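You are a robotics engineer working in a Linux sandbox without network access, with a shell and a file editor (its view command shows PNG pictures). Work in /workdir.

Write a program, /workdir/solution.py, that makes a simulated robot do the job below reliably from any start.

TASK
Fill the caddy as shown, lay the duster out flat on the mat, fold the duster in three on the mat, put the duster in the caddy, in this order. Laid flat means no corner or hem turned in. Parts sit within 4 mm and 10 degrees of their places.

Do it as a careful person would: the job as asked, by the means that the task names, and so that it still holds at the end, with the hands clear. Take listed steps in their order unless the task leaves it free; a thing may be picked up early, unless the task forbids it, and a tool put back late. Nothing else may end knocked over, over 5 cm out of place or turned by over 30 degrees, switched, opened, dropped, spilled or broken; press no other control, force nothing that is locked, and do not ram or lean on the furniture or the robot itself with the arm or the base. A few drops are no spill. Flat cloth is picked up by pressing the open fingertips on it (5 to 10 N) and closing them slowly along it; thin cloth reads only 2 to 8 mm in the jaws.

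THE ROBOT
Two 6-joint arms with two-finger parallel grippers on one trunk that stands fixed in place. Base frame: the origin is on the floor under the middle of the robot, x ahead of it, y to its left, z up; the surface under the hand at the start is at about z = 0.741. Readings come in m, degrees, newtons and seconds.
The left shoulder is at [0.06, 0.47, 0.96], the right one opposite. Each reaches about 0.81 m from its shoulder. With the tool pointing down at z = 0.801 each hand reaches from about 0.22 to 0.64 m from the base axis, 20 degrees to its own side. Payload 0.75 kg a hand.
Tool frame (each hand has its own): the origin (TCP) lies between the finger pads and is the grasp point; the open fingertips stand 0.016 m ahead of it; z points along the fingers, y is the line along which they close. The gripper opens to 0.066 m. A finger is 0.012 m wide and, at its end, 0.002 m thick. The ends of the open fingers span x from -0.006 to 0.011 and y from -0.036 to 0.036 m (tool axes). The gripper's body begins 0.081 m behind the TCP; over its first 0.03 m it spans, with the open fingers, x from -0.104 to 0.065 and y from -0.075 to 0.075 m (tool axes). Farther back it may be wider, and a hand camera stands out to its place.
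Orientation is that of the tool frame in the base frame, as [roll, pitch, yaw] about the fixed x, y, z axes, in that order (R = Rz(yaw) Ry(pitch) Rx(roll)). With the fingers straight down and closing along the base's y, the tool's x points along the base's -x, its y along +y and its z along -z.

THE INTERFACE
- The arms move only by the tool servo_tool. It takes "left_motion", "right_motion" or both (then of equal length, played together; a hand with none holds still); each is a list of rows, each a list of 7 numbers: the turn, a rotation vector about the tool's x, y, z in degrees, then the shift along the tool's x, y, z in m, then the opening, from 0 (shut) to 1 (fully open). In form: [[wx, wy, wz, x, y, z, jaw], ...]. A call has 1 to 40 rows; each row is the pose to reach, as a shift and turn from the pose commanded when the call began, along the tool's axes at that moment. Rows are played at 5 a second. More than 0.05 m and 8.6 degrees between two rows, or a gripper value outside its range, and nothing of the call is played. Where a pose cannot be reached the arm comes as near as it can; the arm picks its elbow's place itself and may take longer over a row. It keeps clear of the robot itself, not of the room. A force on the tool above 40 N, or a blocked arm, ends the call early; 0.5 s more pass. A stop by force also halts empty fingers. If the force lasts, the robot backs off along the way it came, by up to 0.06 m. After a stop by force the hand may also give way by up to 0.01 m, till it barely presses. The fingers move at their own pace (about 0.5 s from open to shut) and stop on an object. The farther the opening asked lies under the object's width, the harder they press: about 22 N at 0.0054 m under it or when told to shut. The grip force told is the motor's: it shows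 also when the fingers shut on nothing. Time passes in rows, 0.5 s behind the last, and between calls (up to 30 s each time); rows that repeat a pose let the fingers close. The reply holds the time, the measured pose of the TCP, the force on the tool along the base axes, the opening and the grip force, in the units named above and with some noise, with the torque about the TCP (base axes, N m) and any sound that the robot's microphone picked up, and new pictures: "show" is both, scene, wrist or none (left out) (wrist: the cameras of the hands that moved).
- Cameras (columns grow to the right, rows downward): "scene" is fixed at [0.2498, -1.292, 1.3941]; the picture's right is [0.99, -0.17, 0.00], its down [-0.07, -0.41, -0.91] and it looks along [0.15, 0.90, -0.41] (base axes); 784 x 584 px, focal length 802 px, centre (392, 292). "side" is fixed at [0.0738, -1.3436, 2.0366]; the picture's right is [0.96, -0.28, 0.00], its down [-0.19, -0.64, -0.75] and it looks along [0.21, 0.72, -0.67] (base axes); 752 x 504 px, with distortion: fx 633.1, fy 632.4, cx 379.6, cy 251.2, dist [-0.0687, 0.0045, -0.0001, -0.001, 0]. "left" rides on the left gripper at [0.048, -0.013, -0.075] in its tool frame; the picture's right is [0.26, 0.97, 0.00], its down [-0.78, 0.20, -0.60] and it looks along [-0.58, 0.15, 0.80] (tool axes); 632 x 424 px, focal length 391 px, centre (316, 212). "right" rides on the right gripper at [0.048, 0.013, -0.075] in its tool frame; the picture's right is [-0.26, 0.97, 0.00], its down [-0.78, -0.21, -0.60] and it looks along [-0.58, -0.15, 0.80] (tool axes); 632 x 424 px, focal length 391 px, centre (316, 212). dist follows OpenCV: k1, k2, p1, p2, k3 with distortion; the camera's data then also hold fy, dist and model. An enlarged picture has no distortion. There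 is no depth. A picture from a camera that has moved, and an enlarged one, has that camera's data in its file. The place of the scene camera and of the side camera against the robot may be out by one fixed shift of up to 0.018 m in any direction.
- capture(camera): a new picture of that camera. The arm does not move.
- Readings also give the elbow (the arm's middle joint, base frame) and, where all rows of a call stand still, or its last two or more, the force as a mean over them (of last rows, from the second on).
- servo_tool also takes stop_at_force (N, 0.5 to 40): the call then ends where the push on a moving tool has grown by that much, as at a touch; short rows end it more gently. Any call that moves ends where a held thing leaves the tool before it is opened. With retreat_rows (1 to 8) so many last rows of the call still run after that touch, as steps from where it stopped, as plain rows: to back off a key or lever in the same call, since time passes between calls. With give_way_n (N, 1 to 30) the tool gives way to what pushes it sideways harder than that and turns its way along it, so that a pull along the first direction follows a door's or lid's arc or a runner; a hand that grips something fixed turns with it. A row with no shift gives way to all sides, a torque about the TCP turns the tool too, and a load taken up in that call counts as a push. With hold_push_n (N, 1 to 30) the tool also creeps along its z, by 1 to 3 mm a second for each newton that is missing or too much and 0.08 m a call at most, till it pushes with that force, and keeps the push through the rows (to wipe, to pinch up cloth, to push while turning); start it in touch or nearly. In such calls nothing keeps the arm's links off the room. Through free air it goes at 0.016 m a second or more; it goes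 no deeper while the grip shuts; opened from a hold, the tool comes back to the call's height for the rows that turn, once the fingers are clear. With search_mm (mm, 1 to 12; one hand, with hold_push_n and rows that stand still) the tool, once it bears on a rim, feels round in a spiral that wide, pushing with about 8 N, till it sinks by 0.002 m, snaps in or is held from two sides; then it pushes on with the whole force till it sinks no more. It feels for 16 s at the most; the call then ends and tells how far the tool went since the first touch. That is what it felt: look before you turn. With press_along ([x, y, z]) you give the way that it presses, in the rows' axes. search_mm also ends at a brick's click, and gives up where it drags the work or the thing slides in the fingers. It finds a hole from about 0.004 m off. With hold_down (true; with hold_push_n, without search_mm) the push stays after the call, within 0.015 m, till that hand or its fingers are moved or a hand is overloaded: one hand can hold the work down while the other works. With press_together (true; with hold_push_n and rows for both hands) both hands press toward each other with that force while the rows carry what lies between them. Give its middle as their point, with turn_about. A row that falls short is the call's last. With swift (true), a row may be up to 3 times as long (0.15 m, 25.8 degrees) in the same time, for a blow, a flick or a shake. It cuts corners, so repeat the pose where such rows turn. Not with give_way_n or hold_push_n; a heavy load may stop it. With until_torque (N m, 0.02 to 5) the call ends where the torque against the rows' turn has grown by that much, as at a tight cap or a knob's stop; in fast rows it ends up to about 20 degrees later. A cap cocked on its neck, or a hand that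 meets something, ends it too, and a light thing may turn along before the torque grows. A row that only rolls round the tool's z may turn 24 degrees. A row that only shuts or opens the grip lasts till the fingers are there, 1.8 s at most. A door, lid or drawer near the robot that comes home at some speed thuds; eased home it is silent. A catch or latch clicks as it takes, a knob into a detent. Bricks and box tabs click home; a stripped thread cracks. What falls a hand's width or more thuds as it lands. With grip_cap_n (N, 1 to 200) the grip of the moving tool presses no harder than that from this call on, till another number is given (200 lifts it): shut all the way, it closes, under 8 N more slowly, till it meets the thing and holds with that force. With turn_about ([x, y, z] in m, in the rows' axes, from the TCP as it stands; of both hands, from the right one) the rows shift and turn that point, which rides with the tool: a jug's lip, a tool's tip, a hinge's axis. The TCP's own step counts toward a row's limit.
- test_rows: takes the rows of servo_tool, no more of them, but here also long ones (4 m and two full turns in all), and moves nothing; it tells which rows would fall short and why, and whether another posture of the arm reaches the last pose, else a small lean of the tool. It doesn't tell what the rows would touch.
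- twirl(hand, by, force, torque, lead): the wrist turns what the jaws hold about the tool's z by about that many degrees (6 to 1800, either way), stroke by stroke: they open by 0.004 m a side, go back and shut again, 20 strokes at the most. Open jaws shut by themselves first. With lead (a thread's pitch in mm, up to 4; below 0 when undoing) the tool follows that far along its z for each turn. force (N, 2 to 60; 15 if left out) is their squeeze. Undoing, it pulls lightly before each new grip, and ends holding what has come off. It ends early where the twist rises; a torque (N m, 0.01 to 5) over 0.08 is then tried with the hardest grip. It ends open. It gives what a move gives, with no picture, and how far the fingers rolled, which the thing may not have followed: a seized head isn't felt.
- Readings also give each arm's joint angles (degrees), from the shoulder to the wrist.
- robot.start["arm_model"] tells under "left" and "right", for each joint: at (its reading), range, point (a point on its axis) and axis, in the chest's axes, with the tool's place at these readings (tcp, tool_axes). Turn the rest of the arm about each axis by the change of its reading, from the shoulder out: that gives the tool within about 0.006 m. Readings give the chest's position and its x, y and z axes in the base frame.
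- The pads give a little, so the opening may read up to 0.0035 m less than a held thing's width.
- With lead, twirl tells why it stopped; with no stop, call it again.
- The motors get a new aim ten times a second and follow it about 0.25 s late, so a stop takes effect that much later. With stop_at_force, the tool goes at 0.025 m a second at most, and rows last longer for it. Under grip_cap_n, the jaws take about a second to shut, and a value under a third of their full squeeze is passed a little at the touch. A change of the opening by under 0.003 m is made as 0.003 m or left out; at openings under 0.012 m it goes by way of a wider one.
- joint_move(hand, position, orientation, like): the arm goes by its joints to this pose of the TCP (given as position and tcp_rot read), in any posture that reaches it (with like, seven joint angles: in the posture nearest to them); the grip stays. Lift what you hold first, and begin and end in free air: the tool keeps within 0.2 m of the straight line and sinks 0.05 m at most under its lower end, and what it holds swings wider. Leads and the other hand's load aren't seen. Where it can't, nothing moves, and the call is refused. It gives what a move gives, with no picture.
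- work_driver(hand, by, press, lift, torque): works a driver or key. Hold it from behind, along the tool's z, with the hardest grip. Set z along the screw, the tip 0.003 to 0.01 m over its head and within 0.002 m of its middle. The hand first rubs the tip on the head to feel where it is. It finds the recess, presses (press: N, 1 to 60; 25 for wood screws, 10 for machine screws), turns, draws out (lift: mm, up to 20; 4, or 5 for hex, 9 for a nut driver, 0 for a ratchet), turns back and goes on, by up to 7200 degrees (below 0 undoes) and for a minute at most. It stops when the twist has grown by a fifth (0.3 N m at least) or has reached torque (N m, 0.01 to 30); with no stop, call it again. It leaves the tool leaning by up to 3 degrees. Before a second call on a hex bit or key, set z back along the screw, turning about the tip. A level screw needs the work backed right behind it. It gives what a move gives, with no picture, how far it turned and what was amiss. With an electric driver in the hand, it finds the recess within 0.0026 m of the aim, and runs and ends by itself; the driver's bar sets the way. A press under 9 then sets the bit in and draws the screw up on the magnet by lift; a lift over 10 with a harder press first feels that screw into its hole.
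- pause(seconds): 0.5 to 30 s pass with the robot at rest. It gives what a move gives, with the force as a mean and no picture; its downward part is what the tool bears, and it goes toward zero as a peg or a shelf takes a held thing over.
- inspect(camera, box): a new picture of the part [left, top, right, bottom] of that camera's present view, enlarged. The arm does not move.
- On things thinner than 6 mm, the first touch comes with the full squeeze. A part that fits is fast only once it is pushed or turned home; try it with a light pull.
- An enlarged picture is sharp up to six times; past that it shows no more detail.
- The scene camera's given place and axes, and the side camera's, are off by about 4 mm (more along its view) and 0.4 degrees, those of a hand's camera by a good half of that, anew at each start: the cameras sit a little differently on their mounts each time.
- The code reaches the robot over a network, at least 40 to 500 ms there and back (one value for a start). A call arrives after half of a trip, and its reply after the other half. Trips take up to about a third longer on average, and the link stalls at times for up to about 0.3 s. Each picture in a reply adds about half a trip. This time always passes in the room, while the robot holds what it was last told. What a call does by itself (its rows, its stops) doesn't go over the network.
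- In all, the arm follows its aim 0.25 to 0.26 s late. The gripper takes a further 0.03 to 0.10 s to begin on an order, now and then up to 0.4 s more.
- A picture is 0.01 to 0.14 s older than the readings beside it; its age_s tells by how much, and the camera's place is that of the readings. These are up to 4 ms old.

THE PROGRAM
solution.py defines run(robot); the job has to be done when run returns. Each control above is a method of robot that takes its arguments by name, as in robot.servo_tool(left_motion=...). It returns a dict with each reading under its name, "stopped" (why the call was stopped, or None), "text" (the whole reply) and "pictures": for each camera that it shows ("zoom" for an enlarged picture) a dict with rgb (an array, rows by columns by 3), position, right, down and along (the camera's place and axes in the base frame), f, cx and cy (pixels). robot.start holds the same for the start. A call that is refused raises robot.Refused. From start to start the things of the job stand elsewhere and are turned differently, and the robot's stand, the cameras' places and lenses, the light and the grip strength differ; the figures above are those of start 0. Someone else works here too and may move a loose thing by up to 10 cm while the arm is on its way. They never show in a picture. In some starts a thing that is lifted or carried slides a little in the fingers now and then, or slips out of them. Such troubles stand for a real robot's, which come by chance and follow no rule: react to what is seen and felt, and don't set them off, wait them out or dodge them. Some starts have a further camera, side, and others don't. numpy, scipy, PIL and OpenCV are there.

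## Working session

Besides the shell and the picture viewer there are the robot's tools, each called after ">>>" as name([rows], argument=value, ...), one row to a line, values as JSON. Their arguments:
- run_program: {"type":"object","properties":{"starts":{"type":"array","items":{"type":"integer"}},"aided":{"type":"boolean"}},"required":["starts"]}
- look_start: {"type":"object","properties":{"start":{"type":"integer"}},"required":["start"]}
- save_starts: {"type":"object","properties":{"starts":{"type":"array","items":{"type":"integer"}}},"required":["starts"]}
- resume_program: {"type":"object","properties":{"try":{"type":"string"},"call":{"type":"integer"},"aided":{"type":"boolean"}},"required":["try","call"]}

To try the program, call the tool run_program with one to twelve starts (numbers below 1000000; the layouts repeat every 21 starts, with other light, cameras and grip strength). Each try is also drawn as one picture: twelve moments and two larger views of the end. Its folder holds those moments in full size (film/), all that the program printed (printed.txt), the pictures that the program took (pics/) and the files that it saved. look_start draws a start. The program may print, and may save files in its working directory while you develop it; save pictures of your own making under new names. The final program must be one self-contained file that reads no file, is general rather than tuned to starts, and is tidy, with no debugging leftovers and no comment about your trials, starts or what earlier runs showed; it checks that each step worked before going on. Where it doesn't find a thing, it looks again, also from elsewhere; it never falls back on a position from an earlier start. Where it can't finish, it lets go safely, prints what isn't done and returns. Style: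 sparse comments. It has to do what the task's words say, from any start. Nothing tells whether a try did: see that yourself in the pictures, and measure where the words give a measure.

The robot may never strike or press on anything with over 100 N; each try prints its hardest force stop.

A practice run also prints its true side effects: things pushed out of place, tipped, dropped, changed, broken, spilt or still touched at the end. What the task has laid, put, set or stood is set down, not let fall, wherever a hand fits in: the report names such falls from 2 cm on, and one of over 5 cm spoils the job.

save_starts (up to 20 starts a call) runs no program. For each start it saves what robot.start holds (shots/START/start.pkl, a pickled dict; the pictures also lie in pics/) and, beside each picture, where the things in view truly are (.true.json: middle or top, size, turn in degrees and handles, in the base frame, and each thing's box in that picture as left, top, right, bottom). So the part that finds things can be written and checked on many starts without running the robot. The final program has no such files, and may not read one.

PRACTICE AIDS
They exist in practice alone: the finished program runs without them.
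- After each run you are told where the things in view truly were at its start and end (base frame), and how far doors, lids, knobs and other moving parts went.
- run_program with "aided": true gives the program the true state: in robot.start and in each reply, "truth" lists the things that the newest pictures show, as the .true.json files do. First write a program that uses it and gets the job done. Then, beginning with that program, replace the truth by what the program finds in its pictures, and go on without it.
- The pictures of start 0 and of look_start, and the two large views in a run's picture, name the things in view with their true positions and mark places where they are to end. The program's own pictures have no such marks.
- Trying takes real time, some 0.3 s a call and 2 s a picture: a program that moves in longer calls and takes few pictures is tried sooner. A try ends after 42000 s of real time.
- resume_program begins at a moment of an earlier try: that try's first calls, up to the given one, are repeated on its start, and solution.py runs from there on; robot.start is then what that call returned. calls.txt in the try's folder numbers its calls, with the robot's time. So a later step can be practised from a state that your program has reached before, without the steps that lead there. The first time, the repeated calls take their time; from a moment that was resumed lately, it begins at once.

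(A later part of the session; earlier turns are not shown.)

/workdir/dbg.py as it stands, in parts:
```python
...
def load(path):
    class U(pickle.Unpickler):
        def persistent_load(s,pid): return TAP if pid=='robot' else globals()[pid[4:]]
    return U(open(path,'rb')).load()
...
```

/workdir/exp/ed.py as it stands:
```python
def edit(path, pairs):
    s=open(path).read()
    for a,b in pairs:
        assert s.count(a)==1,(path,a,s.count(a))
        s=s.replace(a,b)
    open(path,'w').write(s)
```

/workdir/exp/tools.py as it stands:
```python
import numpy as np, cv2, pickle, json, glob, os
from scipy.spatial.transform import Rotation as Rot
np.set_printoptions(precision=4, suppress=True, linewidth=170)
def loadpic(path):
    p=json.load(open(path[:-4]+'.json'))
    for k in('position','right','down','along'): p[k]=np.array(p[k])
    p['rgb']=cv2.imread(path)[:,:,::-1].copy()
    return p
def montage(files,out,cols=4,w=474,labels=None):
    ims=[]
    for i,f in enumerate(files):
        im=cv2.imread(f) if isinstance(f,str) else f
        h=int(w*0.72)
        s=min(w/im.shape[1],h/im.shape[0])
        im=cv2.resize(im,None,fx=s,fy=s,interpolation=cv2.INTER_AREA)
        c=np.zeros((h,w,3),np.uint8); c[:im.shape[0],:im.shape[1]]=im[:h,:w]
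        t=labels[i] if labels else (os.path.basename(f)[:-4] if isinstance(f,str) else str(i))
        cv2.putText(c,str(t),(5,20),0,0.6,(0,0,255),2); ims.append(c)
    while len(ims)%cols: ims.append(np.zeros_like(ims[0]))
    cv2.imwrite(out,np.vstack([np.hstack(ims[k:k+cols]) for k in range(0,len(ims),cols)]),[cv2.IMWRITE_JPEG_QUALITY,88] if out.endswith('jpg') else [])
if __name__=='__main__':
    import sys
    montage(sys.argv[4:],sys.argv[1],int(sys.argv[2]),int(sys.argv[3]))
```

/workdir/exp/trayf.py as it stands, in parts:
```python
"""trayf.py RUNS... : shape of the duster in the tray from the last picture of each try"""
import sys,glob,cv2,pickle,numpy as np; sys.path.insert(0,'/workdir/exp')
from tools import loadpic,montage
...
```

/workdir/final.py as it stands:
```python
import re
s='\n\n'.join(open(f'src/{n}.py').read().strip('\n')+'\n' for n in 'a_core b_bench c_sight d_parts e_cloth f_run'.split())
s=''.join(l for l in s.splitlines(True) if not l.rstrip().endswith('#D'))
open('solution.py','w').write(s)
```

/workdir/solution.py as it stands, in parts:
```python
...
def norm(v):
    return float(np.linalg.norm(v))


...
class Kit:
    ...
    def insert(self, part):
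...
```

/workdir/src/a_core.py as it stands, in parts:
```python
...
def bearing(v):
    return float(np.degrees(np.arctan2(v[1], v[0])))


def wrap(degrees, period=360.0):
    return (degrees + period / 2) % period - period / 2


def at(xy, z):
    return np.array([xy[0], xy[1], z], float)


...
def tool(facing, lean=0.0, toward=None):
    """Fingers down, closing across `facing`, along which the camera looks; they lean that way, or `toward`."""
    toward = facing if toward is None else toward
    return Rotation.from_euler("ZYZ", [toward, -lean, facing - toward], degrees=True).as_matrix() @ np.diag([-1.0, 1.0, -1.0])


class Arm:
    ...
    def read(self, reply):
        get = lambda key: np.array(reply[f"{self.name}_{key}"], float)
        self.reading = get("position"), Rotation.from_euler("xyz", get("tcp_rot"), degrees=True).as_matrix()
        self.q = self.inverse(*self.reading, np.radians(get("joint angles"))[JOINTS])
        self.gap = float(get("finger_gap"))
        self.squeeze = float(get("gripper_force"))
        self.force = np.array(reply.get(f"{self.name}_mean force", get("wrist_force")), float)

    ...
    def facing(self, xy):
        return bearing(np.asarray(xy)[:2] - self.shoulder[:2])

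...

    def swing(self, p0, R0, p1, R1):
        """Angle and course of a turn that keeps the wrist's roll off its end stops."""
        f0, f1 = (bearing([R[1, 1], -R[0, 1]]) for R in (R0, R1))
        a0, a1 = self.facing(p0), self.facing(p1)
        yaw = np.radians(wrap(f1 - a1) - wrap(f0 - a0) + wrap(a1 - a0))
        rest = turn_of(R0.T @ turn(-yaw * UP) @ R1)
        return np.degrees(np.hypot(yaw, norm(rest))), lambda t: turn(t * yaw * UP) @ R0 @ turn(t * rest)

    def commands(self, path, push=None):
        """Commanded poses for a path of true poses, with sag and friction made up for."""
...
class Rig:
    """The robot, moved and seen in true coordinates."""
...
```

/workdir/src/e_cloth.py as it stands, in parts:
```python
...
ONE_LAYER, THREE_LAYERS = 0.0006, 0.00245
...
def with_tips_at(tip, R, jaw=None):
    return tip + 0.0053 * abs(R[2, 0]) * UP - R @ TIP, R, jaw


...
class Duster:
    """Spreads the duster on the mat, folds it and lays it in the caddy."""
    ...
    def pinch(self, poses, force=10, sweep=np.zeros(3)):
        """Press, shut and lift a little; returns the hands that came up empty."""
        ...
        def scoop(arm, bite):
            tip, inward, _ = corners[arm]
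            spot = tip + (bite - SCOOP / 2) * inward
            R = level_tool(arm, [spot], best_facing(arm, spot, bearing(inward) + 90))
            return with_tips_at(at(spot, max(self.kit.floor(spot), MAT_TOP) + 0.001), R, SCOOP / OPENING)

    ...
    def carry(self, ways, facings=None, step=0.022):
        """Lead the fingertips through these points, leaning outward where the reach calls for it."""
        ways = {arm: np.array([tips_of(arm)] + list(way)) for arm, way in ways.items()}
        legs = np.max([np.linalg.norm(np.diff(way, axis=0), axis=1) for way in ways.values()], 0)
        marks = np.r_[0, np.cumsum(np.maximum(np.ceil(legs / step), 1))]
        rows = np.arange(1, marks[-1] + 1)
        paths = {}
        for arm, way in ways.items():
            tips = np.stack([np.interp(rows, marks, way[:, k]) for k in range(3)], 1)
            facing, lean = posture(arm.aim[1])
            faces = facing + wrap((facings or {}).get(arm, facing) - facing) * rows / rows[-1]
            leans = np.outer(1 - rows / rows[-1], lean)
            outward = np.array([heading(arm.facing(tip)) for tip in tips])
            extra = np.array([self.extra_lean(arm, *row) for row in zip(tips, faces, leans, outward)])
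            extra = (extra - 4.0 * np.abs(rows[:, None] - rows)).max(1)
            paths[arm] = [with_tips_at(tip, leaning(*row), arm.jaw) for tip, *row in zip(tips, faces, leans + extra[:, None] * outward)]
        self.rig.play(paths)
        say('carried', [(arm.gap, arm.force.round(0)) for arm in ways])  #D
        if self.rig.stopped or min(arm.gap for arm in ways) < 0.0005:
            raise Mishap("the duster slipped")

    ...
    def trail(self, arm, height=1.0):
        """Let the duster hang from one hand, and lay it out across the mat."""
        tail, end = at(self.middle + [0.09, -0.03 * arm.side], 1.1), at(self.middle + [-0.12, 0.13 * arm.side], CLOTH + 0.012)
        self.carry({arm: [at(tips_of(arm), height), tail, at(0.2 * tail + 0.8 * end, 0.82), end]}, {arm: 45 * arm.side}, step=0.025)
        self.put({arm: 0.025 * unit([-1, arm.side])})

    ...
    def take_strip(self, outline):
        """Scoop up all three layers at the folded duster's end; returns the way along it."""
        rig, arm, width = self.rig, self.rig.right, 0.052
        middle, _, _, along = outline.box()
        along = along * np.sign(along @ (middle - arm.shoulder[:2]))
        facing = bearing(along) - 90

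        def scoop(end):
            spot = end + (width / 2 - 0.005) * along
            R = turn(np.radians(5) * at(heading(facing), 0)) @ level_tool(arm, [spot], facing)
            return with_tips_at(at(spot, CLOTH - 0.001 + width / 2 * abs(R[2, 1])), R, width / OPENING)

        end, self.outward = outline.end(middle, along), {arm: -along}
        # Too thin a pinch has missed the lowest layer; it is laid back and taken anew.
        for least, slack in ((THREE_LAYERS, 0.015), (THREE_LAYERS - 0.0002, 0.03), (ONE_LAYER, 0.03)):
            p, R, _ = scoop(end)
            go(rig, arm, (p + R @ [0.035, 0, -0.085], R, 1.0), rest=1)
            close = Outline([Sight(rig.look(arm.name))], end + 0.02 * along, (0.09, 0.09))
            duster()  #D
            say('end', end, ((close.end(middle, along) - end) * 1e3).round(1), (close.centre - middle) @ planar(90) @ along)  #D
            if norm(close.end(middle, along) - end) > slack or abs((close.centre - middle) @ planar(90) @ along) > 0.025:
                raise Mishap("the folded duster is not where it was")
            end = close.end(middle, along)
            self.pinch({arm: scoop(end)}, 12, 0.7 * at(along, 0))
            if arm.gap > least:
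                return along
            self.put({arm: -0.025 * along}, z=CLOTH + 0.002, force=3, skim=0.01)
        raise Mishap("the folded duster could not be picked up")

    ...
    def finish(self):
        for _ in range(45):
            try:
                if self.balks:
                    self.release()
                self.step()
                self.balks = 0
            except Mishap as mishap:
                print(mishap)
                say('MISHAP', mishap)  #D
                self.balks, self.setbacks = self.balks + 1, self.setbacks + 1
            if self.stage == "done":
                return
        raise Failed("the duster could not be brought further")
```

```bash
cd /workdir; cat > /tmp/ed3.py <<'EOF'
import sys; sys.path.insert(0,'/workdir/exp')
from ed import edit
edit('/workdir/src/e_cloth.py',[
("""            faces = facing + wrap((facings or {}).get(arm, facing) - facing) * rows / rows[-1]
""","""            faces = facing + arm.yaw(way[0], facing, way[-1], (facings or {}).get(arm, facing)) * rows / rows[-1]
"""),
("for least, slack in ((THREE_LAYERS, 0.015), (THREE_LAYERS - 0.0002, 0.03), (ONE_LAYER, 0.03)):",
 "for least, slack, force in ((THREE_LAYERS, 0.015, 12), (THREE_LAYERS - 0.0002, 0.03, 11), (ONE_LAYER, 0.03, 10)):"),
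("self.pinch({arm: scoop(end)}, 12, 0.7 * at(along, 0))","self.pinch({arm: scoop(end)}, force, 0.7 * at(along, 0))"),
("for _ in range(45):","for _ in range(60):"),
])
edit('/workdir/src/a_core.py',[
('''    def swing(self, p0, R0, p1, R1):
        """Angle and course of a turn that keeps the wrist's roll off its end stops."""
        f0, f1 = (bearing([R[1, 1], -R[0, 1]]) for R in (R0, R1))
        a0, a1 = self.facing(p0), self.facing(p1)
        yaw = np.radians(wrap(f1 - a1) - wrap(f0 - a0) + wrap(a1 - a0))
''','''    def yaw(self, p0, f0, p1, f1):
        """The turn from one place and facing to another that keeps the wrist's roll off its end stops."""
        a0, a1 = self.facing(p0), self.facing(p1)
        return wrap(f1 - a1) - wrap(f0 - a0) + wrap(a1 - a0)

    def swing(self, p0, R0, p1, R1):
        """Angle and course of the tool's turn between two poses."""
        f0, f1 = (bearing([R[1, 1], -R[0, 1]]) for R in (R0, R1))
        yaw = np.radians(self.yaw(p0, f0, p1, f1))
'''),
])
EOF
python /tmp/ed3.py; grep -n "\.yaw\b" src/*.py; python final.py; cp solution.py final_049.py; diff final_046.py solution.py; python - <<'EOF'
import pickle,numpy as np,glob
G={}; exec(open('/workdir/solution.py').read(),G); globals().update({k:v for k,v in G.items() if k[0]!='_'})
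start=pickle.load(open(sorted(glob.glob('/workdir/shots/*/start.pkl'))[0],'rb'))
class Bot:
    pass
b=Bot(); b.start=start; rig=Rig(b)
D=Duster.__new__(Duster); D.rig=rig; D.middle=np.array([0.477,0.0])
def play(paths,**k):
    for arm,path in paths.items():
        plan=arm.commands(path); roll=np.degrees([r[2][5] for r in plan]); arm.aim_q=plan[-1][2]; arm.gap=0.002
        lim=np.array([np.abs(r[2]-r[2].clip(*arm.limits)).max() for r in plan]).max()
        print(arm.name,len(path),'roll',roll.min().round(),roll.max().round(),'beyond',np.degrees(lim).round(1))
    return True
rig.play=play; D.put=lambda *a,**k:None
for arm,spot,f,h in((rig.right,[0.32,-0.135],139,1.0),(rig.right,[0.32,-0.135],-35,1.0),(rig.left,[0.32,0.135],-139,1.0),(rig.right,[0.39,-0.45],-90,1.14),(rig.right,[0.40,-0.30],-83,1.14)):
    play({arm:arm.path(with_tips_at(at(spot,0.76),tool(f)))}); D.trail(arm,h); print()
EOF
```

```text
src/a_core.py:226:        yaw = np.radians(self.yaw(p0, f0, p1, f1))
src/e_cloth.py:285:            faces = facing + arm.yaw(way[0], facing, way[-1], (facings or {}).get(arm, facing)) * rows / rows[-1]
217a218,222
>     def yaw(self, p0, f0, p1, f1):
>         """The turn from one place and facing to another that keeps the wrist's roll off its end stops."""
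>         a0, a1 = self.facing(p0), self.facing(p1)
>         return wrap(f1 - a1) - wrap(f0 - a0) + wrap(a1 - a0)
> 
219c224
<         """Angle and course of a turn that keeps the wrist's roll off its end stops."""
---
>         """Angle and course of the tool's turn between two poses."""
221,222c226
<         a0, a1 = self.facing(p0), self.facing(p1)
<         yaw = np.radians(wrap(f1 - a1) - wrap(f0 - a0) + wrap(a1 - a0))
---
>         yaw = np.radians(self.yaw(p0, f0, p1, f1))
1462c1466
< ONE_LAYER, THREE_LAYERS = 0.0006, 0.00215
---
> ONE_LAYER, THREE_LAYERS = 0.0006, 0.00245
1548a1553,1556
>     def is_undone(self):
>         _, length, width, _ = self.box()
>         return length < SIDE - 0.05 or self.area < 0.715 * length * width or not 0.235 < self.area / SIDE ** 2 < 0.365
> 
1596c1604
<         self.spreads = self.slides = self.nudges = self.tucks = self.setbacks = self.balks = self.last_hem = 0
---
>         self.spreads = self.slides = self.nudges = self.tucks = self.refolds = self.setbacks = self.balks = self.last_hem = 0
1730c1738
<             faces = facing + wrap((facings or {}).get(arm, facing) - facing) * rows / rows[-1]
---
>             faces = facing + arm.yaw(way[0], facing, way[-1], (facings or {}).get(arm, facing)) * rows / rows[-1]
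1771c1779
<     def trail(self, arm):
---
>     def trail(self, arm, height=1.0):
1774c1782
<         self.carry({arm: [at(tips_of(arm), 1.0), tail, at(0.2 * tail + 0.8 * end, 0.82), end]}, {arm: 45 * arm.side}, step=0.025)
---
>         self.carry({arm: [at(tips_of(arm), height), tail, at(0.2 * tail + 0.8 * end, 0.82), end]}, {arm: 45 * arm.side}, step=0.025)
1836c1844
<         for least, slack in ((THREE_LAYERS, 0.015), (ONE_LAYER, 0.03)):
---
>         for least, slack, force in ((THREE_LAYERS, 0.015, 12), (THREE_LAYERS - 0.0002, 0.03, 11), (ONE_LAYER, 0.03, 10)):
1843c1851
<             self.pinch({arm: scoop(end)}, 12, 0.7 * at(along, 0))
---
>             self.pinch({arm: scoop(end)}, force, 0.7 * at(along, 0))
1861a1870,1884
>     def take_out(self, local):
>         """Pinch up the near end of a duster with this outline in the tray, and lay it out on the mat to begin anew."""
>         arm, way, bounds = self.rig.right, self.kit.caddy[3], TRAY_HALF - 0.036
>         end = local[local[:, 0] < local[:, 0].min() + 0.07].mean(0)
>         spot = placed(at(np.clip(end, -bounds, bounds), 0), self.kit.tray)[:2]
>         p, R, jaw = with_tips_at(at(spot, TRAY_FLOOR + 0.003), level_tool(arm, [spot], way - 90), 0.75)
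>         go(self.rig, arm, (at(p, 0.9), R, jaw))
>         if self.pinch({arm: (p, R, jaw)}):
>             raise Mishap("the duster could not be taken out of the tray")
>         self.outward = {arm: -heading(way)}
>         self.carry({arm: [at(spot + 0.03 * heading(way), 0.9)]})
>         self.stage, self.patch = "loose", (self.middle, WIDE)
>         self.spreads = self.slides = self.setbacks = self.last_hem = 0
>         self.trail(arm, 1.14)
> 
1863c1886
<         """Look into the tray and draw in what hangs over its rim; returns the stage that the duster was found at."""
---
>         """Look into the tray, draw in what hangs over its rim, take out what has come undone; returns the stage reached."""
1874a1898,1904
>         if beyond[i, axis] < 0.07 and outline.true.mean() > 0.8 and outline.is_undone():
>             self.refolds += 1
>             if self.refolds > 3:
>                 raise Failed("the duster does not stay folded")
>             print("the fold has come undone")
>             self.take_out(local)
>             return "loose"
1951c1981
<         for _ in range(30):
---
>         for _ in range(60):
right 22 roll -86.0 54.0 beyond 0.0
right 42 roll -82.0 93.0 beyond 0.0

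right 2 roll 87.0 90.0 beyond 0.0
right 42 roll 84.0 93.0 beyond 0.0

left 22 roll -86.0 45.0 beyond 0.0
left 42 roll -82.0 93.0 beyond 0.0

right 9 roll 93.0 97.0 beyond 0.0
right 56 roll 80.0 104.0 beyond 0.0

right 6 roll 96.0 109.0 beyond 0.0
right 50 roll 93.0 108.0 beyond 0.0
```

>>> run_program(starts=[282,283,284,285,286,287,288,289,290,291,292,293])

```text
start 282: the program ran to its end; ended at 492 s after 369 calls; force stops 0; side effects: none; picture: runs/049_start282/film.png
truly, at the start (base frame, m): caddy middle [0.469, -0.357, 0.755], turned -96.0 degrees; beeswax tin middle [0.363, 0.351, 0.757], turned -88.0 degrees; cork rubbing block middle [0.299, 0.421, 0.758], turned -39.0 degrees; pale filler stick middle [0.404, 0.404, 0.765], turned -164.0 degrees; dark filler stick middle [0.421, 0.344, 0.765], turned 126.0 degrees; small oil bottle middle [0.269, 0.334, 0.781], turned -171.0 degrees; duster middle [0.534, 0.378, 0.752], its own corners [[0.413, 0.481, 0.741], [0.462, 0.26, 0.746], [0.633, 0.311, 0.742], [0.626, 0.48, 0.742]], 51% lying open; mat top [0.44, 0.015, 0.743], turned -90.0 degrees; caddy top [0.465, -0.389, 0.746], turned -96.0 degrees; leaflet middle [0.769, 0.22, 0.873], turned -90.0 degrees
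truly, at the end (base frame, m): caddy middle [0.457, -0.366, 0.755], turned -94.0 degrees; beeswax tin middle [0.342, -0.288, 0.771], turned 168.0 degrees; cork rubbing block middle [0.41, -0.294, 0.772], turned -95.0 degrees; pale filler stick middle [0.466, -0.298, 0.779], turned 78.0 degrees; dark filler stick middle [0.516, -0.302, 0.779], turned 23.0 degrees; small oil bottle middle [0.58, -0.307, 0.795], turned 96.0 degrees; duster middle [0.441, -0.404, 0.751], its own corners [[0.581, -0.369, 0.754], [0.318, -0.345, 0.761], [0.306, -0.404, 0.753], [0.559, -0.469, 0.755]], 35% lying open; mat top [0.44, 0.015, 0.743], turned -90.0 degrees; caddy top [0.454, -0.398, 0.746], turned -94.0 degrees; forked post middle [0.33, -0.561, 0.75], turned 0.0 degrees; model slat middle [0.498, -0.5, 0.745], turned 0.0 degrees; crest rail middle [0.498, -0.556, 0.747], turned 0.0 degrees; model leg middle [0.31, -0.667, 0.768], turned -93.0 degrees; cherry plank middle [0.498, -0.61, 0.752], turned 0.0 degrees; dark plank middle [0.498, -0.653, 0.752], turned 0.0 degrees; model leg middle [0.318, -0.733, 0.768], turned -88.0 degrees
the cork block is not where it was
done

start 283: the program ran to its end; ended at 586 s after 410 calls; force stops 1, the hardest at 40 N; side effects: none; picture: runs/049_start283/film.png
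truly, at the start (base frame, m): caddy middle [0.49, -0.416, 0.755], turned -93.0 degrees; beeswax tin middle [0.357, 0.339, 0.757], turned -39.0 degrees; cork rubbing block middle [0.437, 0.409, 0.758], turned -91.0 degrees; pale filler stick middle [0.471, 0.301, 0.765], turned 141.0 degrees; dark filler stick middle [0.31, 0.408, 0.765], turned 54.0 degrees; small oil bottle middle [0.364, 0.251, 0.781], turned -138.0 degrees; duster middle [0.584, 0.328, 0.752], its own corners [[0.463, 0.431, 0.741], [0.512, 0.21, 0.746], [0.683, 0.261, 0.742], [0.676, 0.43, 0.742]], 51% lying open; mat top [0.49, -0.035, 0.743], turned -90.0 degrees; caddy top [0.489, -0.447, 0.746], turned -93.0 degrees
truly, at the end (base frame, m): caddy middle [0.482, -0.425, 0.755], turned -92.0 degrees; beeswax tin middle [0.364, -0.352, 0.771], turned -135.0 degrees; cork rubbing block middle [0.431, -0.356, 0.772], turned 88.0 degrees; pale filler stick middle [0.488, -0.356, 0.779], turned 51.0 degrees; dark filler stick middle [0.538, -0.358, 0.779], turned -50.0 degrees; small oil bottle middle [0.602, -0.36, 0.795], turned 141.0 degrees; duster middle [0.464, -0.46, 0.75], its own corners [[0.552, -0.486, 0.748], [0.341, -0.466, 0.752], [0.336, -0.416, 0.772], [0.594, -0.441, 0.765]], 36% lying open; mat top [0.49, -0.035, 0.743], turned -90.0 degrees; caddy top [0.481, -0.457, 0.746], turned -92.0 degrees; forked post middle [0.38, -0.611, 0.75], turned 0.0 degrees; model slat middle [0.548, -0.55, 0.745], turned 0.0 degrees; model leg middle [0.36, -0.717, 0.768], turned -93.0 degrees; crest rail middle [0.548, -0.606, 0.747], turned 0.0 degrees
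done

start 284: the program ran to its end; ended at 526 s after 324 calls; force stops 0; side effects: none; picture: runs/049_start284/film.png
truly, at the start (base frame, m): caddy middle [0.502, -0.408, 0.755], turned -84.0 degrees; beeswax tin middle [0.369, 0.271, 0.757], turned -166.0 degrees; cork rubbing block middle [0.418, 0.341, 0.758], turned -118.0 degrees; pale filler stick middle [0.445, 0.255, 0.765], turned 133.0 degrees; dark filler stick middle [0.359, 0.367, 0.765], turned 133.0 degrees; small oil bottle middle [0.299, 0.284, 0.781], turned 86.0 degrees; duster middle [0.592, 0.266, 0.742], its own corners [[0.438, 0.402, 0.741], [0.455, 0.122, 0.744], [0.729, 0.138, 0.758], [0.719, 0.413, 0.742]], 100% lying open; mat top [0.49, -0.035, 0.743], turned -90.0 degrees; caddy top [0.505, -0.439, 0.746], turned -84.0 degrees
truly, at the end (base frame, m): caddy middle [0.495, -0.415, 0.755], turned -82.0 degrees; beeswax tin middle [0.367, -0.363, 0.771], turned 115.0 degrees; cork rubbing block middle [0.435, -0.354, 0.772], turned 97.0 degrees; pale filler stick middle [0.491, -0.347, 0.779], turned 52.0 degrees; dark filler stick middle [0.54, -0.34, 0.779], turned 42.0 degrees; small oil bottle middle [0.604, -0.332, 0.795], turned 13.0 degrees; duster middle [0.486, -0.45, 0.755], its own corners [[0.602, -0.369, 0.77], [0.356, -0.42, 0.767], [0.356, -0.495, 0.766], [0.615, -0.47, 0.75]], 37% lying open; mat top [0.49, -0.035, 0.743], turned -90.0 degrees; caddy top [0.5, -0.447, 0.746], turned -82.0 degrees; forked post middle [0.38, -0.611, 0.75], turned 0.0 degrees; model slat middle [0.548, -0.55, 0.745], turned 0.0 degrees; model leg middle [0.36, -0.717, 0.768], turned -93.0 degrees; crest rail middle [0.548, -0.606, 0.747], turned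 0.0 degrees
done

start 285: the program ran to its end; ended at 477 s after 337 calls; force stops 0; side effects: none; picture: runs/049_start285/film.png
truly, at the start (base frame, m): caddy middle [0.506, -0.424, 0.755], turned -90.0 degrees; beeswax tin middle [0.355, 0.363, 0.757], turned 80.0 degrees; cork rubbing block middle [0.468, 0.261, 0.758], turned 168.0 degrees; pale filler stick middle [0.414, 0.259, 0.765], turned 51.0 degrees; dark filler stick middle [0.309, 0.265, 0.765], turned -168.0 degrees; small oil bottle middle [0.43, 0.333, 0.781], turned 8.0 degrees; duster middle [0.584, 0.328, 0.752], its own corners [[0.463, 0.431, 0.741], [0.512, 0.211, 0.746], [0.683, 0.261, 0.742], [0.676, 0.43, 0.742]], 51% lying open; mat top [0.49, -0.035, 0.743], turned -90.0 degrees; caddy top [0.506, -0.456, 0.746], turned -90.0 degrees; leaflet middle [0.819, 0.17, 0.873], turned -90.0 degrees
truly, at the end (base frame, m): caddy middle [0.507, -0.429, 0.755], turned -89.0 degrees; beeswax tin middle [0.387, -0.362, 0.771], turned -18.0 degrees; cork rubbing block middle [0.455, -0.361, 0.772], turned 91.0 degrees; pale filler stick middle [0.511, -0.36, 0.779], turned -37.0 degrees; dark filler stick middle [0.561, -0.36, 0.779], turned 114.0 degrees; small oil bottle middle [0.625, -0.359, 0.795], turned -95.0 degrees; duster middle [0.506, -0.456, 0.75], its own corners [[0.647, -0.426, 0.758], [0.404, -0.431, 0.782], [0.371, -0.486, 0.754], [0.641, -0.47, 0.747]], 38% lying open; mat top [0.49, -0.035, 0.743], turned -90.0 degrees; caddy top [0.508, -0.461, 0.746], turned -89.0 degrees; forked post middle [0.38, -0.611, 0.75], turned 0.0 degrees; model slat middle [0.548, -0.55, 0.745], turned 0.0 degrees; model leg middle [0.36, -0.717, 0.768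], turned -93.0 degrees; crest rail middle [0.548, -0.606, 0.747], turned 0.0 degrees
done

start 286: the program ran to its end; ended at 501 s after 377 calls; force stops 0; side effects: none; picture: runs/049_start286/film.png
truly, at the start (base frame, m): caddy middle [0.518, -0.469, 0.755], turned -88.0 degrees; beeswax tin middle [0.356, 0.32, 0.757], turned 1.0 degrees; cork rubbing block middle [0.456, 0.283, 0.758], turned -113.0 degrees; pale filler stick middle [0.45, 0.235, 0.765], turned -1.0 degrees; dark filler stick middle [0.341, 0.212, 0.765], turned 40.0 degrees; small oil bottle middle [0.404, 0.217, 0.781], turned -17.0 degrees; duster middle [0.584, 0.278, 0.752], its own corners [[0.463, 0.381, 0.741], [0.512, 0.16, 0.746], [0.683, 0.211, 0.742], [0.676, 0.38, 0.742]], 51% lying open; mat top [0.49, -0.085, 0.743], turned -90.0 degrees; caddy top [0.52, -0.501, 0.746], turned -88.0 degrees
truly, at the end (base frame, m): caddy middle [0.514, -0.48, 0.755], turned -85.0 degrees; beeswax tin middle [0.39, -0.422, 0.771], turned -87.0 degrees; cork rubbing block middle [0.457, -0.416, 0.772], turned 94.0 degrees; pale filler stick middle [0.512, -0.411, 0.779], turned -38.0 degrees; dark filler stick middle [0.563, -0.407, 0.779], turned -31.0 degrees; small oil bottle middle [0.627, -0.402, 0.795], turned -108.0 degrees; duster middle [0.516, -0.52, 0.75], its own corners [[0.662, -0.482, 0.754], [0.395, -0.476, 0.768], [0.378, -0.561, 0.747], [0.646, -0.549, 0.746]], 38% lying open; mat top [0.49, -0.085, 0.743], turned -90.0 degrees; caddy top [0.517, -0.512, 0.746], turned -85.0 degrees; forked post middle [0.38, -0.661, 0.75], turned 0.0 degrees; model slat middle [0.548, -0.6, 0.745], turned 0.0 degrees
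the cork block is not where it was
done

start 287: the program ran to its end; ended at 483 s after 328 calls; force stops 0; side effects: none; picture: runs/049_start287/film.png
truly, at the start (base frame, m): caddy middle [0.475, -0.299, 0.755], turned -87.0 degrees; beeswax tin middle [0.358, 0.489, 0.757], turned 174.0 degrees; cork rubbing block middle [0.342, 0.376, 0.758], turned 51.0 degrees; pale filler stick middle [0.287, 0.411, 0.765], turned 59.0 degrees; dark filler stick middle [0.409, 0.35, 0.765], turned 46.0 degrees; small oil bottle middle [0.467, 0.378, 0.782], turned 31.0 degrees; duster middle [0.58, 0.361, 0.742], its own corners [[0.425, 0.493, 0.741], [0.446, 0.22, 0.745], [0.726, 0.234, 0.744], [0.705, 0.508, 0.741]], 100% lying open; mat top [0.49, 0.065, 0.743], turned -90.0 degrees; caddy top [0.476, -0.331, 0.746], turned -87.0 degrees
truly, at the end (base frame, m): caddy middle [0.467, -0.309, 0.755], turned -85.0 degrees; beeswax tin middle [0.341, -0.252, 0.771], turned 57.0 degrees; cork rubbing block middle [0.409, -0.246, 0.772], turned -86.0 degrees; pale filler stick middle [0.465, -0.241, 0.779], turned -39.0 degrees; dark filler stick middle [0.515, -0.236, 0.779], turned -48.0 degrees; small oil bottle middle [0.578, -0.23, 0.795], turned -68.0 degrees; duster middle [0.466, -0.341, 0.75], its own corners [[0.61, -0.301, 0.754], [0.352, -0.313, 0.763], [0.338, -0.377, 0.747], [0.565, -0.372, 0.747]], 40% lying open; mat top [0.49, 0.065, 0.743], turned -90.0 degrees; caddy top [0.47, -0.341, 0.746], turned -85.0 degrees; forked post middle [0.38, -0.511, 0.75], turned 0.0 degrees; model leg middle [0.36, -0.617, 0.768], turned -93.0 degrees; model slat middle [0.548, -0.45, 0.745], turned 0.0 degrees; crest rail middle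 [0.548, -0.506, 0.747], turned 0.0 degrees; model leg middle [0.368, -0.683, 0.768], turned -88.0 degrees; cherry plank middle [0.548, -0.56, 0.752], turned 0.0 degrees; dark plank middle [0.548, -0.603, 0.752], turned 0.0 degrees
done

start 288: the program ran to its end; ended at 493 s after 341 calls; force stops 0; side effects: none; picture: runs/049_start288/film.png
truly, at the start (base frame, m): caddy middle [0.523, -0.412, 0.755], turned -88.0 degrees; beeswax tin middle [0.315, 0.243, 0.757], turned 66.0 degrees; cork rubbing block middle [0.401, 0.4, 0.758], turned 92.0 degrees; pale filler stick middle [0.412, 0.272, 0.765], turned 22.0 degrees; dark filler stick middle [0.291, 0.318, 0.765], turned -12.0 degrees; small oil bottle middle [0.352, 0.32, 0.781], turned -61.0 degrees; duster middle [0.584, 0.328, 0.752], its own corners [[0.463, 0.431, 0.741], [0.512, 0.21, 0.746], [0.683, 0.261, 0.742], [0.676, 0.43, 0.742]], 51% lying open; mat top [0.49, -0.035, 0.743], turned -90.0 degrees; caddy top [0.524, -0.444, 0.746], turned -88.0 degrees
truly, at the end (base frame, m): caddy middle [0.522, -0.415, 0.755], turned -88.0 degrees; beeswax tin middle [0.4, -0.351, 0.771], turned -10.0 degrees; cork rubbing block middle [0.468, -0.349, 0.772], turned -88.0 degrees; pale filler stick middle [0.524, -0.347, 0.779], turned -67.0 degrees; dark filler stick middle [0.574, -0.346, 0.779], turned -96.0 degrees; small oil bottle middle [0.637, -0.344, 0.795], turned -151.0 degrees; duster middle [0.511, -0.443, 0.751], its own corners [[0.642, -0.407, 0.767], [0.385, -0.414, 0.771], [0.385, -0.471, 0.754], [0.65, -0.436, 0.747]], 37% lying open; mat top [0.49, -0.035, 0.743], turned -90.0 degrees; caddy top [0.523, -0.447, 0.746], turned -88.0 degrees;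 forked post middle [0.38, -0.611, 0.75], turned 0.0 degrees; model slat middle [0.548, -0.55, 0.745], turned 0.0 degrees; model leg middle [0.36, -0.717, 0.768], turned -93.0 degrees; crest rail middle [0.548, -0.606, 0.747], turned 0.0 degrees
done

start 289: the program ran to its end; ended at 474 s after 350 calls; force stops 0; side effects: none; picture: runs/049_start289/film.png
truly, at the start (base frame, m): caddy middle [0.535, -0.302, 0.755], turned -85.0 degrees; beeswax tin middle [0.497, 0.37, 0.757], turned 126.0 degrees; cork rubbing block middle [0.456, 0.465, 0.758], turned -60.0 degrees; pale filler stick middle [0.392, 0.466, 0.765], turned 135.0 degrees; dark filler stick middle [0.411, 0.355, 0.765], turned -60.0 degrees; small oil bottle middle [0.369, 0.41, 0.781], turned -8.0 degrees; duster middle [0.634, 0.428, 0.752], its own corners [[0.513, 0.531, 0.741], [0.562, 0.31, 0.746], [0.733, 0.361, 0.742], [0.726, 0.53, 0.742]], 51% lying open; mat top [0.54, 0.065, 0.743], turned -90.0 degrees; caddy top [0.538, -0.334, 0.746], turned -85.0 degrees
truly, at the end (base frame, m): caddy middle [0.535, -0.306, 0.755], turned -85.0 degrees; beeswax tin middle [0.41, -0.247, 0.771], turned 33.0 degrees; cork rubbing block middle [0.478, -0.242, 0.772], turned -86.0 degrees; pale filler stick middle [0.534, -0.237, 0.779], turned 30.0 degrees; dark filler stick middle [0.584, -0.234, 0.779], turned -147.0 degrees; small oil bottle middle [0.648, -0.228, 0.795], turned -101.0 degrees; duster middle [0.523, -0.343, 0.753], its own corners [[0.66, -0.308, 0.753], [0.428, -0.312, 0.777], [0.398, -0.367, 0.749], [0.603, -0.333, 0.748]], 35% lying open; mat top [0.54, 0.065, 0.743], turned -90.0 degrees; caddy top [0.538, -0.338, 0.746], turned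 -85.0 degrees; forked post middle [0.43, -0.511, 0.75], turned 0.0 degrees; model leg middle [0.41, -0.617, 0.768], turned -93.0 degrees; model slat middle [0.598, -0.45, 0.745], turned 0.0 degrees; crest rail middle [0.598, -0.506, 0.747], turned 0.0 degrees; cherry plank middle [0.598, -0.56, 0.752], turned 0.0 degrees
the cork block is not where it was
done

start 290: the program ran to its end; ended at 409 s after 316 calls; force stops 2, the hardest at 40 N; side effects: none; picture: runs/049_start290/film.png
truly, at the start (base frame, m): caddy middle [0.494, -0.401, 0.755], turned -89.0 degrees; beeswax tin middle [0.312, 0.356, 0.757], turned 91.0 degrees; cork rubbing block middle [0.38, 0.299, 0.758], turned -93.0 degrees; pale filler stick middle [0.296, 0.048, 0.765], turned 66.0 degrees; dark filler stick middle [0.388, 0.412, 0.765], turned -123.0 degrees; small oil bottle middle [0.438, 0.292, 0.781], turned 58.0 degrees; duster middle [0.589, 0.278, 0.742], its own corners [[0.438, 0.409, 0.741], [0.449, 0.142, 0.744], [0.726, 0.147, 0.754], [0.716, 0.425, 0.741]], 100% lying open; mat top [0.49, -0.035, 0.743], turned -90.0 degrees; caddy top [0.495, -0.433, 0.746], turned -89.0 degrees
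truly, at the end (base frame, m): caddy middle [0.49, -0.406, 0.755], turned -88.0 degrees; beeswax tin middle [0.367, -0.342, 0.771], turned 1.0 degrees; cork rubbing block middle [0.436, -0.341, 0.772], turned 92.0 degrees; pale filler stick middle [0.492, -0.338, 0.779], turned 5.0 degrees; dark filler stick middle [0.542, -0.336, 0.779], turned 134.0 degrees; small oil bottle middle [0.606, -0.334, 0.795], turned -45.0 degrees; duster middle [0.506, -0.443, 0.758], its own corners [[0.578, -0.376, 0.766], [0.356, -0.403, 0.754], [0.456, -0.506, 0.774], [0.593, -0.455, 0.747]], 35% lying open; mat top [0.49, -0.035, 0.743], turned -90.0 degrees; caddy top [0.492, -0.438, 0.746], turned -88.0 degrees; forked post middle [0.38, -0.611, 0.75], turned 0.0 degrees; model slat middle [0.548, -0.55, 0.745], turned 0.0 degrees; model leg middle [0.36, -0.717, 0.768], turned -93.0 degrees; crest rail middle [0.548, -0.606, 0.747], turned 0.0 degrees
done

start 291: the program ran to its end; ended at 492 s after 332 calls; force stops 0; side effects: none; picture: runs/049_start291/film.png
truly, at the start (base frame, m): caddy middle [0.507, -0.416, 0.755], turned -91.0 degrees; beeswax tin middle [0.449, 0.296, 0.757], turned 118.0 degrees; cork rubbing block middle [0.337, 0.372, 0.758], turned -78.0 degrees; pale filler stick middle [0.37, 0.242, 0.765], turned -157.0 degrees; dark filler stick middle [0.363, 0.296, 0.765], turned -167.0 degrees; small oil bottle middle [0.31, 0.281, 0.781], turned -166.0 degrees; duster middle [0.592, 0.274, 0.743], its own corners [[0.444, 0.41, 0.742], [0.444, 0.143, 0.744], [0.724, 0.134, 0.749], [0.726, 0.415, 0.748]], 98% lying open; mat top [0.49, -0.035, 0.743], turned -90.0 degrees; caddy top [0.507, -0.448, 0.746], turned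 -91.0 degrees
truly, at the end (base frame, m): caddy middle [0.501, -0.425, 0.755], turned -88.0 degrees; beeswax tin middle [0.378, -0.361, 0.771], turned 11.0 degrees; cork rubbing block middle [0.447, -0.36, 0.772], turned 92.0 degrees; pale filler stick middle [0.503, -0.357, 0.779], turned 120.0 degrees; dark filler stick middle [0.553, -0.355, 0.779], turned 106.0 degrees; small oil bottle middle [0.616, -0.353, 0.795], turned 99.0 degrees; duster middle [0.508, -0.453, 0.75], its own corners [[0.643, -0.394, 0.772], [0.379, -0.418, 0.752], [0.372, -0.498, 0.747], [0.646, -0.489, 0.747]], 34% lying open; mat top [0.49, -0.035, 0.743], turned -90.0 degrees; caddy top [0.502, -0.457, 0.746], turned -88.0 degrees; forked post middle [0.38, -0.611, 0.75], turned 0.0 degrees; model slat middle [0.548, -0.55, 0.745], turned 0.0 degrees; model leg middle [0.36, -0.717, 0.768], turned -93.0 degrees; crest rail middle [0.548, -0.606, 0.747], turned 0.0 degrees
the cork block is not where it was
done

start 292: the program ran to its end; ended at 441 s after 294 calls; force stops 1, the hardest at 40 N; side effects: none; picture: runs/049_start292/film.png
truly, at the start (base frame, m): caddy middle [0.525, -0.418, 0.755], turned -90.0 degrees; beeswax tin middle [0.372, 0.385, 0.757], turned 88.0 degrees; cork rubbing block middle [0.409, 0.317, 0.758], turned 162.0 degrees; pale filler stick middle [0.292, 0.088, 0.765], turned -67.0 degrees; dark filler stick middle [0.307, 0.228, 0.765], turned 31.0 degrees; small oil bottle middle [0.351, 0.305, 0.781], turned 4.0 degrees; duster middle [0.579, 0.309, 0.741], its own corners [[0.44, 0.455, 0.74], [0.43, 0.176, 0.744], [0.714, 0.167, 0.741], [0.718, 0.447, 0.741]], 100% lying open; mat top [0.49, -0.035, 0.743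], turned -90.0 degrees; caddy top [0.525, -0.45, 0.746], turned -90.0 degrees
truly, at the end (base frame, m): caddy middle [0.522, -0.424, 0.755], turned -88.0 degrees; beeswax tin middle [0.401, -0.359, 0.771], turned -14.0 degrees; cork rubbing block middle [0.468, -0.358, 0.772], turned 92.0 degrees; pale filler stick middle [0.524, -0.355, 0.779], turned -133.0 degrees; dark filler stick middle [0.574, -0.354, 0.779], turned -43.0 degrees; small oil bottle middle [0.638, -0.352, 0.795], turned -81.0 degrees; duster middle [0.527, -0.449, 0.752], its own corners [[0.642, -0.391, 0.778], [0.396, -0.414, 0.759], [0.396, -0.491, 0.747], [0.652, -0.49, 0.747]], 35% lying open; mat top [0.49, -0.035, 0.743], turned -90.0 degrees; caddy top [0.523, -0.456, 0.746], turned -88.0 degrees; forked post middle [0.38, -0.611, 0.75], turned 0.0 degrees; model slat middle [0.548, -0.55, 0.745], turned 0.0 degrees; model leg middle [0.36, -0.717, 0.768], turned -93.0 degrees; crest rail middle [0.548, -0.606, 0.747], turned 0.0 degrees
done

start 293: the program ran to its end; ended at 554 s after 334 calls; force stops 0; side effects: none; picture: runs/049_start293/film.png
truly, at the start (base frame, m): caddy middle [0.496, -0.414, 0.755], turned -91.0 degrees; beeswax tin middle [0.309, 0.28, 0.757], turned -20.0 degrees; cork rubbing block middle [0.439, 0.361, 0.759], turned -8.0 degrees; pale filler stick middle [0.359, 0.349, 0.765], turned 167.0 degrees; dark filler stick middle [0.442, 0.309, 0.766], turned -122.0 degrees; small oil bottle middle [0.406, 0.236, 0.781], turned -40.0 degrees; duster middle [0.576, 0.289, 0.741], its own corners [[0.43, 0.431, 0.741], [0.431, 0.157, 0.744], [0.712, 0.149, 0.741], [0.713, 0.429, 0.741]], 100% lying open; mat top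 [0.49, -0.035, 0.743], turned -90.0 degrees; caddy top [0.496, -0.446, 0.746], turned -91.0 degrees
truly, at the end (base frame, m): caddy middle [0.497, -0.42, 0.755], turned -91.0 degrees; beeswax tin middle [0.377, -0.35, 0.771], turned -101.0 degrees; cork rubbing block middle [0.446, -0.352, 0.772], turned -91.0 degrees; pale filler stick middle [0.501, -0.352, 0.779], turned 69.0 degrees; dark filler stick middle [0.552, -0.352, 0.779], turned -172.0 degrees; small oil bottle middle [0.616, -0.353, 0.795], turned -127.0 degrees; duster middle [0.491, -0.45, 0.749], its own corners [[0.623, -0.395, 0.762], [0.365, -0.408, 0.759], [0.359, -0.475, 0.749], [0.623, -0.49, 0.747]], 37% lying open; mat top [0.49, -0.035, 0.743], turned -90.0 degrees; caddy top [0.496, -0.452, 0.746], turned -91.0 degrees; forked post middle [0.38, -0.611, 0.75], turned 0.0 degrees; model slat middle [0.548, -0.55, 0.745], turned 0.0 degrees; model leg middle [0.36, -0.717, 0.768], turned -93.0 degrees; crest rail middle [0.548, -0.606, 0.747], turned 0.0 degrees
done
```

```bash
cd /workdir; cmp solution.py final_049.py && echo same; ls runs | tail -12; cat exp/stages.py; cat /tmp/meas.py | head -40
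```

```text
same
049_start282
049_start283
049_start284
049_start285
049_start286
049_start287
049_start288
049_start289
049_start290
049_start291
049_start292
049_start293
"""stages.py RUN first last : flat (both hands), folded and end picture of each try"""
import sys,glob,cv2,json; sys.path.insert(0,'/workdir/exp')
from tools import montage
ims=[];lab=[]
for d in sorted(glob.glob(f'/workdir/runs/{sys.argv[1]}_start*'))[int(sys.argv[2]):int(sys.argv[3])]:
    fs=sorted(f for f in glob.glob(d+'/pics/*.png') if 'left' in f or 'right' in f)
    z=[json.load(open(f[:-3]+'json')) for f in fs]
    z=[(j.get('position') or j.get('pos'))[2] for j in z]
    pairs=[i for i in range(len(fs)-1) if 'left.png' in fs[i] and 'right.png' in fs[i+1] and z[i]>0.98 and z[i+1]>0.98]
    for f,n in ((fs[pairs[-2]],'flat'),(fs[pairs[-2]+1],'flat'),(fs[pairs[-1]+1],'folded'),(fs[-1],'end')):
        ims.append(cv2.imread(f)[:, 60:572]); lab.append(d.split('start')[1]+' '+n)
montage(ims,'/tmp/m%s.png'%sys.argv[2],4,400,lab)
import numpy as np
# caddy x,y,turn ; tin ; cork(+turn) ; pale ; dark ; bottle ; duster corners
D={
234:((.416,-.364,-86),(.292,-.303),(.36,-.299,93),(.416,-.295),(.466,-.292),(.53,-.288),[(.535,-.321),(.281,-.381),(.294,-.442),(.529,-.361)]),
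235:((.509,-.263,-84),(.383,-.209),(.45,-.201,95),(.506,-.194),(.555,-.189),(.618,-.183),[(.607,-.22),(.359,-.292),(.378,-.346),(.611,-.283)]),
236:((.454,-.358,-89),(.332,-.292),(.401,-.291,91),(.457,-.29),(.507,-.289),(.571,-.288),[(.59,-.329),(.322,-.356),(.326,-.433),(.525,-.405)]),
237:((.457,-.359,-86),(.333,-.299),(.4,-.295,93),(.456,-.29),(.506,-.287),(.57,-.282),[(.585,-.331),(.327,-.368),(.304,-.425),(.565,-.365)]),
238:((.49,-.42,-91),(.372,-.349),(.439,-.351,88),(.495,-.352),(.545,-.353),(.61,-.354),[(.622,-.439),(.362,-.404),(.341,-.481),(.598,-.496)]),
239:((.506,-.404,-84),(.38,-.348),(.447,-.342,95),(.503,-.336),(.553,-.331),(.616,-.324),[(.652,-.387),(.39,-.398),(.382,-.487),(.659,-.48)]),
240:((.462,-.368,-94),(.346,-.293),(.415,-.297,-95),(.471,-.3),(.521,-.304),(.585,-.307),[(.605,-.382),(.34,-.347),(.318,-.409),(.559,-.394)]),
241:((.48,-.424,-92),(.362,-.351),(.43,-.355,88),(.487,-.356),(.537,-.358),(.601,-.36),[(.624,-.442),(.359,-.405),(.374,-.51),(.587,-.421)]),
242:((.496,-.415,-83),(.368,-.362),(.436,-.353,97),(.492,-.347),(.541,-.341),(.605,-.333),[(.591,-.371),(.361,-.417),(.374,-.48),(.619,-.463)]),
243:((.499,-.433,-89),(.378,-.368),(.446,-.366,91),(.502,-.364),(.552,-.363),(.616,-.362),[(.61,-.4),(.363,-.427),(.354,-.457),(.621,-.518)]),
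244:((.515,-.474,-87),(.392,-.411),(.46,-.409,92),(.517,-.405),(.566,-.403),(.63,-.4),[(.663,-.459),(.397,-.461),(.423,-.548),(.655,-.514)]),
245:((.468,-.311,-87),(.344,-.25),(.413,-.246,-88),(.469,-.243),(.519,-.24),(.583,-.237),[(.593,-.273),(.33,-.316),(.359,-.327),(.586,-.273)]),
}
S=[-.120,-.052,.004,.054,.118]
for k,(c,*p,d) in D.items():
    a=np.radians(c[2]+90);R=np.array([[np.cos(a),-np.sin(a)],[np.sin(a),np.cos(a)]])
    e=[np.linalg.norm((np.array(q[:2])-c[:2])@R-[s,.068])*1e3 for q,s in zip(p,S)]
    loc=(np.array(d)-c[:2])@R-[0,-.032]
    print(k,'mm',np.round(e,1),'cork deg',(p[1][2]-c[2]+90)%180-90,'corner beyond tray mm',round((np.abs(loc)-[.156,.063]).max()*1e3),'y',(loc[:,1]*1e3).round())
```

```bash
cd /workdir; cmp solution.py final_049.py && echo same; for i in 0 4 8; do python exp/stages.py 049 $i $((i+4)); done; python - <<'EOF'
import numpy as np
D={
282:((.457,-.366,-94),(.342,-.288),(.41,-.294,-95),(.466,-.298),(.516,-.302),(.58,-.307),[(.581,-.369),(.318,-.345),(.306,-.404),(.559,-.469)]),
283:((.482,-.425,-92),(.364,-.352),(.431,-.356,88),(.488,-.356),(.538,-.358),(.602,-.36),[(.552,-.486),(.341,-.466),(.336,-.416),(.594,-.441)]),
284:((.495,-.415,-82),(.367,-.363),(.435,-.354,97),(.491,-.347),(.54,-.34),(.604,-.332),[(.602,-.369),(.356,-.42),(.356,-.495),(.615,-.47)]),
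285:((.507,-.429,-89),(.387,-.362),(.455,-.361,91),(.511,-.36),(.561,-.36),(.625,-.359),[(.647,-.426),(.404,-.431),(.371,-.486),(.641,-.47)]),
286:((.514,-.48,-85),(.39,-.422),(.457,-.416,94),(.512,-.411),(.563,-.407),(.627,-.402),[(.662,-.482),(.395,-.476),(.378,-.561),(.646,-.549)]),
287:((.467,-.309,-85),(.341,-.252),(.409,-.246,-86),(.465,-.241),(.515,-.236),(.578,-.23),[(.61,-.301),(.352,-.313),(.338,-.377),(.565,-.372)]),
288:((.522,-.415,-88),(.4,-.351),(.468,-.349,-88),(.524,-.347),(.574,-.346),(.637,-.344),[(.642,-.407),(.385,-.414),(.385,-.471),(.65,-.436)]),
289:((.535,-.306,-85),(.41,-.247),(.478,-.242,-86),(.534,-.237),(.584,-.234),(.648,-.228),[(.66,-.308),(.428,-.312),(.398,-.367),(.603,-.333)]),
290:((.49,-.406,-88),(.367,-.342),(.436,-.341,92),(.492,-.338),(.542,-.336),(.606,-.334),[(.578,-.376),(.356,-.403),(.456,-.506),(.593,-.455)]),
291:((.501,-.425,-88),(.378,-.361),(.447,-.36,92),(.503,-.357),(.553,-.355),(.616,-.353),[(.643,-.394),(.379,-.418),(.372,-.498),(.646,-.489)]),
292:((.522,-.424,-88),(.401,-.359),(.468,-.358,92),(.524,-.355),(.574,-.354),(.638,-.352),[(.642,-.391),(.396,-.414),(.396,-.491),(.652,-.49)]),
293:((.497,-.42,-91),(.377,-.35),(.446,-.352,-91),(.501,-.352),(.552,-.352),(.616,-.353),[(.623,-.395),(.365,-.408),(.359,-.475),(.623,-.49)]),
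}
S=[-.120,-.052,.004,.054,.118]
for k,(c,*p,d) in D.items():
    a=np.radians(c[2]+90);R=np.array([[np.cos(a),-np.sin(a)],[np.sin(a),np.cos(a)]])
    e=[np.linalg.norm((np.array(q[:2])-c[:2])@R-[s,.068])*1e3 for q,s in zip(p,S)]
    loc=(np.array(d)-c[:2])@R-[0,-.032]
    print(k,'mm',np.round(e,1),'cork deg',(p[1][2]-c[2]+90)%180-90,'corner beyond tray mm',round((np.abs(loc)-[.156,.063]).max()*1e3),(loc*1e3).round().tolist())
EOF
```

```text
same
282 mm [1.8 0.6 0.5 0.4 0.8] cork deg -1 corner beyond tray mm 1 [[124.0, 38.0], [-140.0, 43.0], [-148.0, -16.0], [109.0, -64.0]]
283 mm [1.  1.6 1.2 1.  1.2] cork deg 0 corner beyond tray mm -10 [[72.0, -27.0], [-139.0, -14.0], [-146.0, 36.0], [112.0, 20.0]]
284 mm [1.4 1.3 1.5 1.  1.8] cork deg -1 corner beyond tray mm 0 [[112.0, 63.0], [-138.0, 46.0], [-149.0, -28.0], [111.0, -39.0]]
285 mm [1.6 1.5 1.5 1.2 1.2] cork deg 0 corner beyond tray mm -16 [[140.0, 33.0], [-103.0, 32.0], [-137.0, -23.0], [133.0, -11.0]]
286 mm [1.6 1.1 0.9 1.3 1.4] cork deg -1 corner beyond tray mm -9 [[147.0, 17.0], [-118.0, 46.0], [-143.0, -37.0], [125.0, -48.0]]
287 mm [0.6 0.3 0.1 0.6 1.2] cork deg -1 corner beyond tray mm -13 [[143.0, 28.0], [-115.0, 38.0], [-134.0, -24.0], [92.0, -39.0]]
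288 mm [0.4 0.4 0.4 0.9 1.2] cork deg 0 corner beyond tray mm -17 [[120.0, 36.0], [-137.0, 38.0], [-139.0, -19.0], [127.0, 7.0]]
289 mm [1.8 1.1 1.3 1.2 1.4] cork deg -1 corner beyond tray mm -14 [[124.0, 19.0], [-107.0, 35.0], [-142.0, -17.0], [65.0, -1.0]]
290 mm [0.7 1.2 0.4 0.4 0.5] cork deg 0 corner beyond tray mm 4 [[89.0, 59.0], [-134.0, 40.0], [-37.0, -67.0], [101.0, -21.0]]
291 mm [0.7 1.2 0.4 0.4 0.6] cork deg 0 corner beyond tray mm -5 [[143.0, 58.0], [-122.0, 43.0], [-131.0, -36.0], [143.0, -37.0]]
292 mm [1.8 0.4 1.  0.4 0.5] cork deg 0 corner beyond tray mm -2 [[121.0, 61.0], [-126.0, 46.0], [-128.0, -31.0], [128.0, -38.0]]
293 mm [1.2 0.9 1.2 1.  1.1] cork deg 0 corner beyond tray mm -4 [[126.0, 59.0], [-132.0, 42.0], [-137.0, -25.0], [127.0, -36.0]]
```

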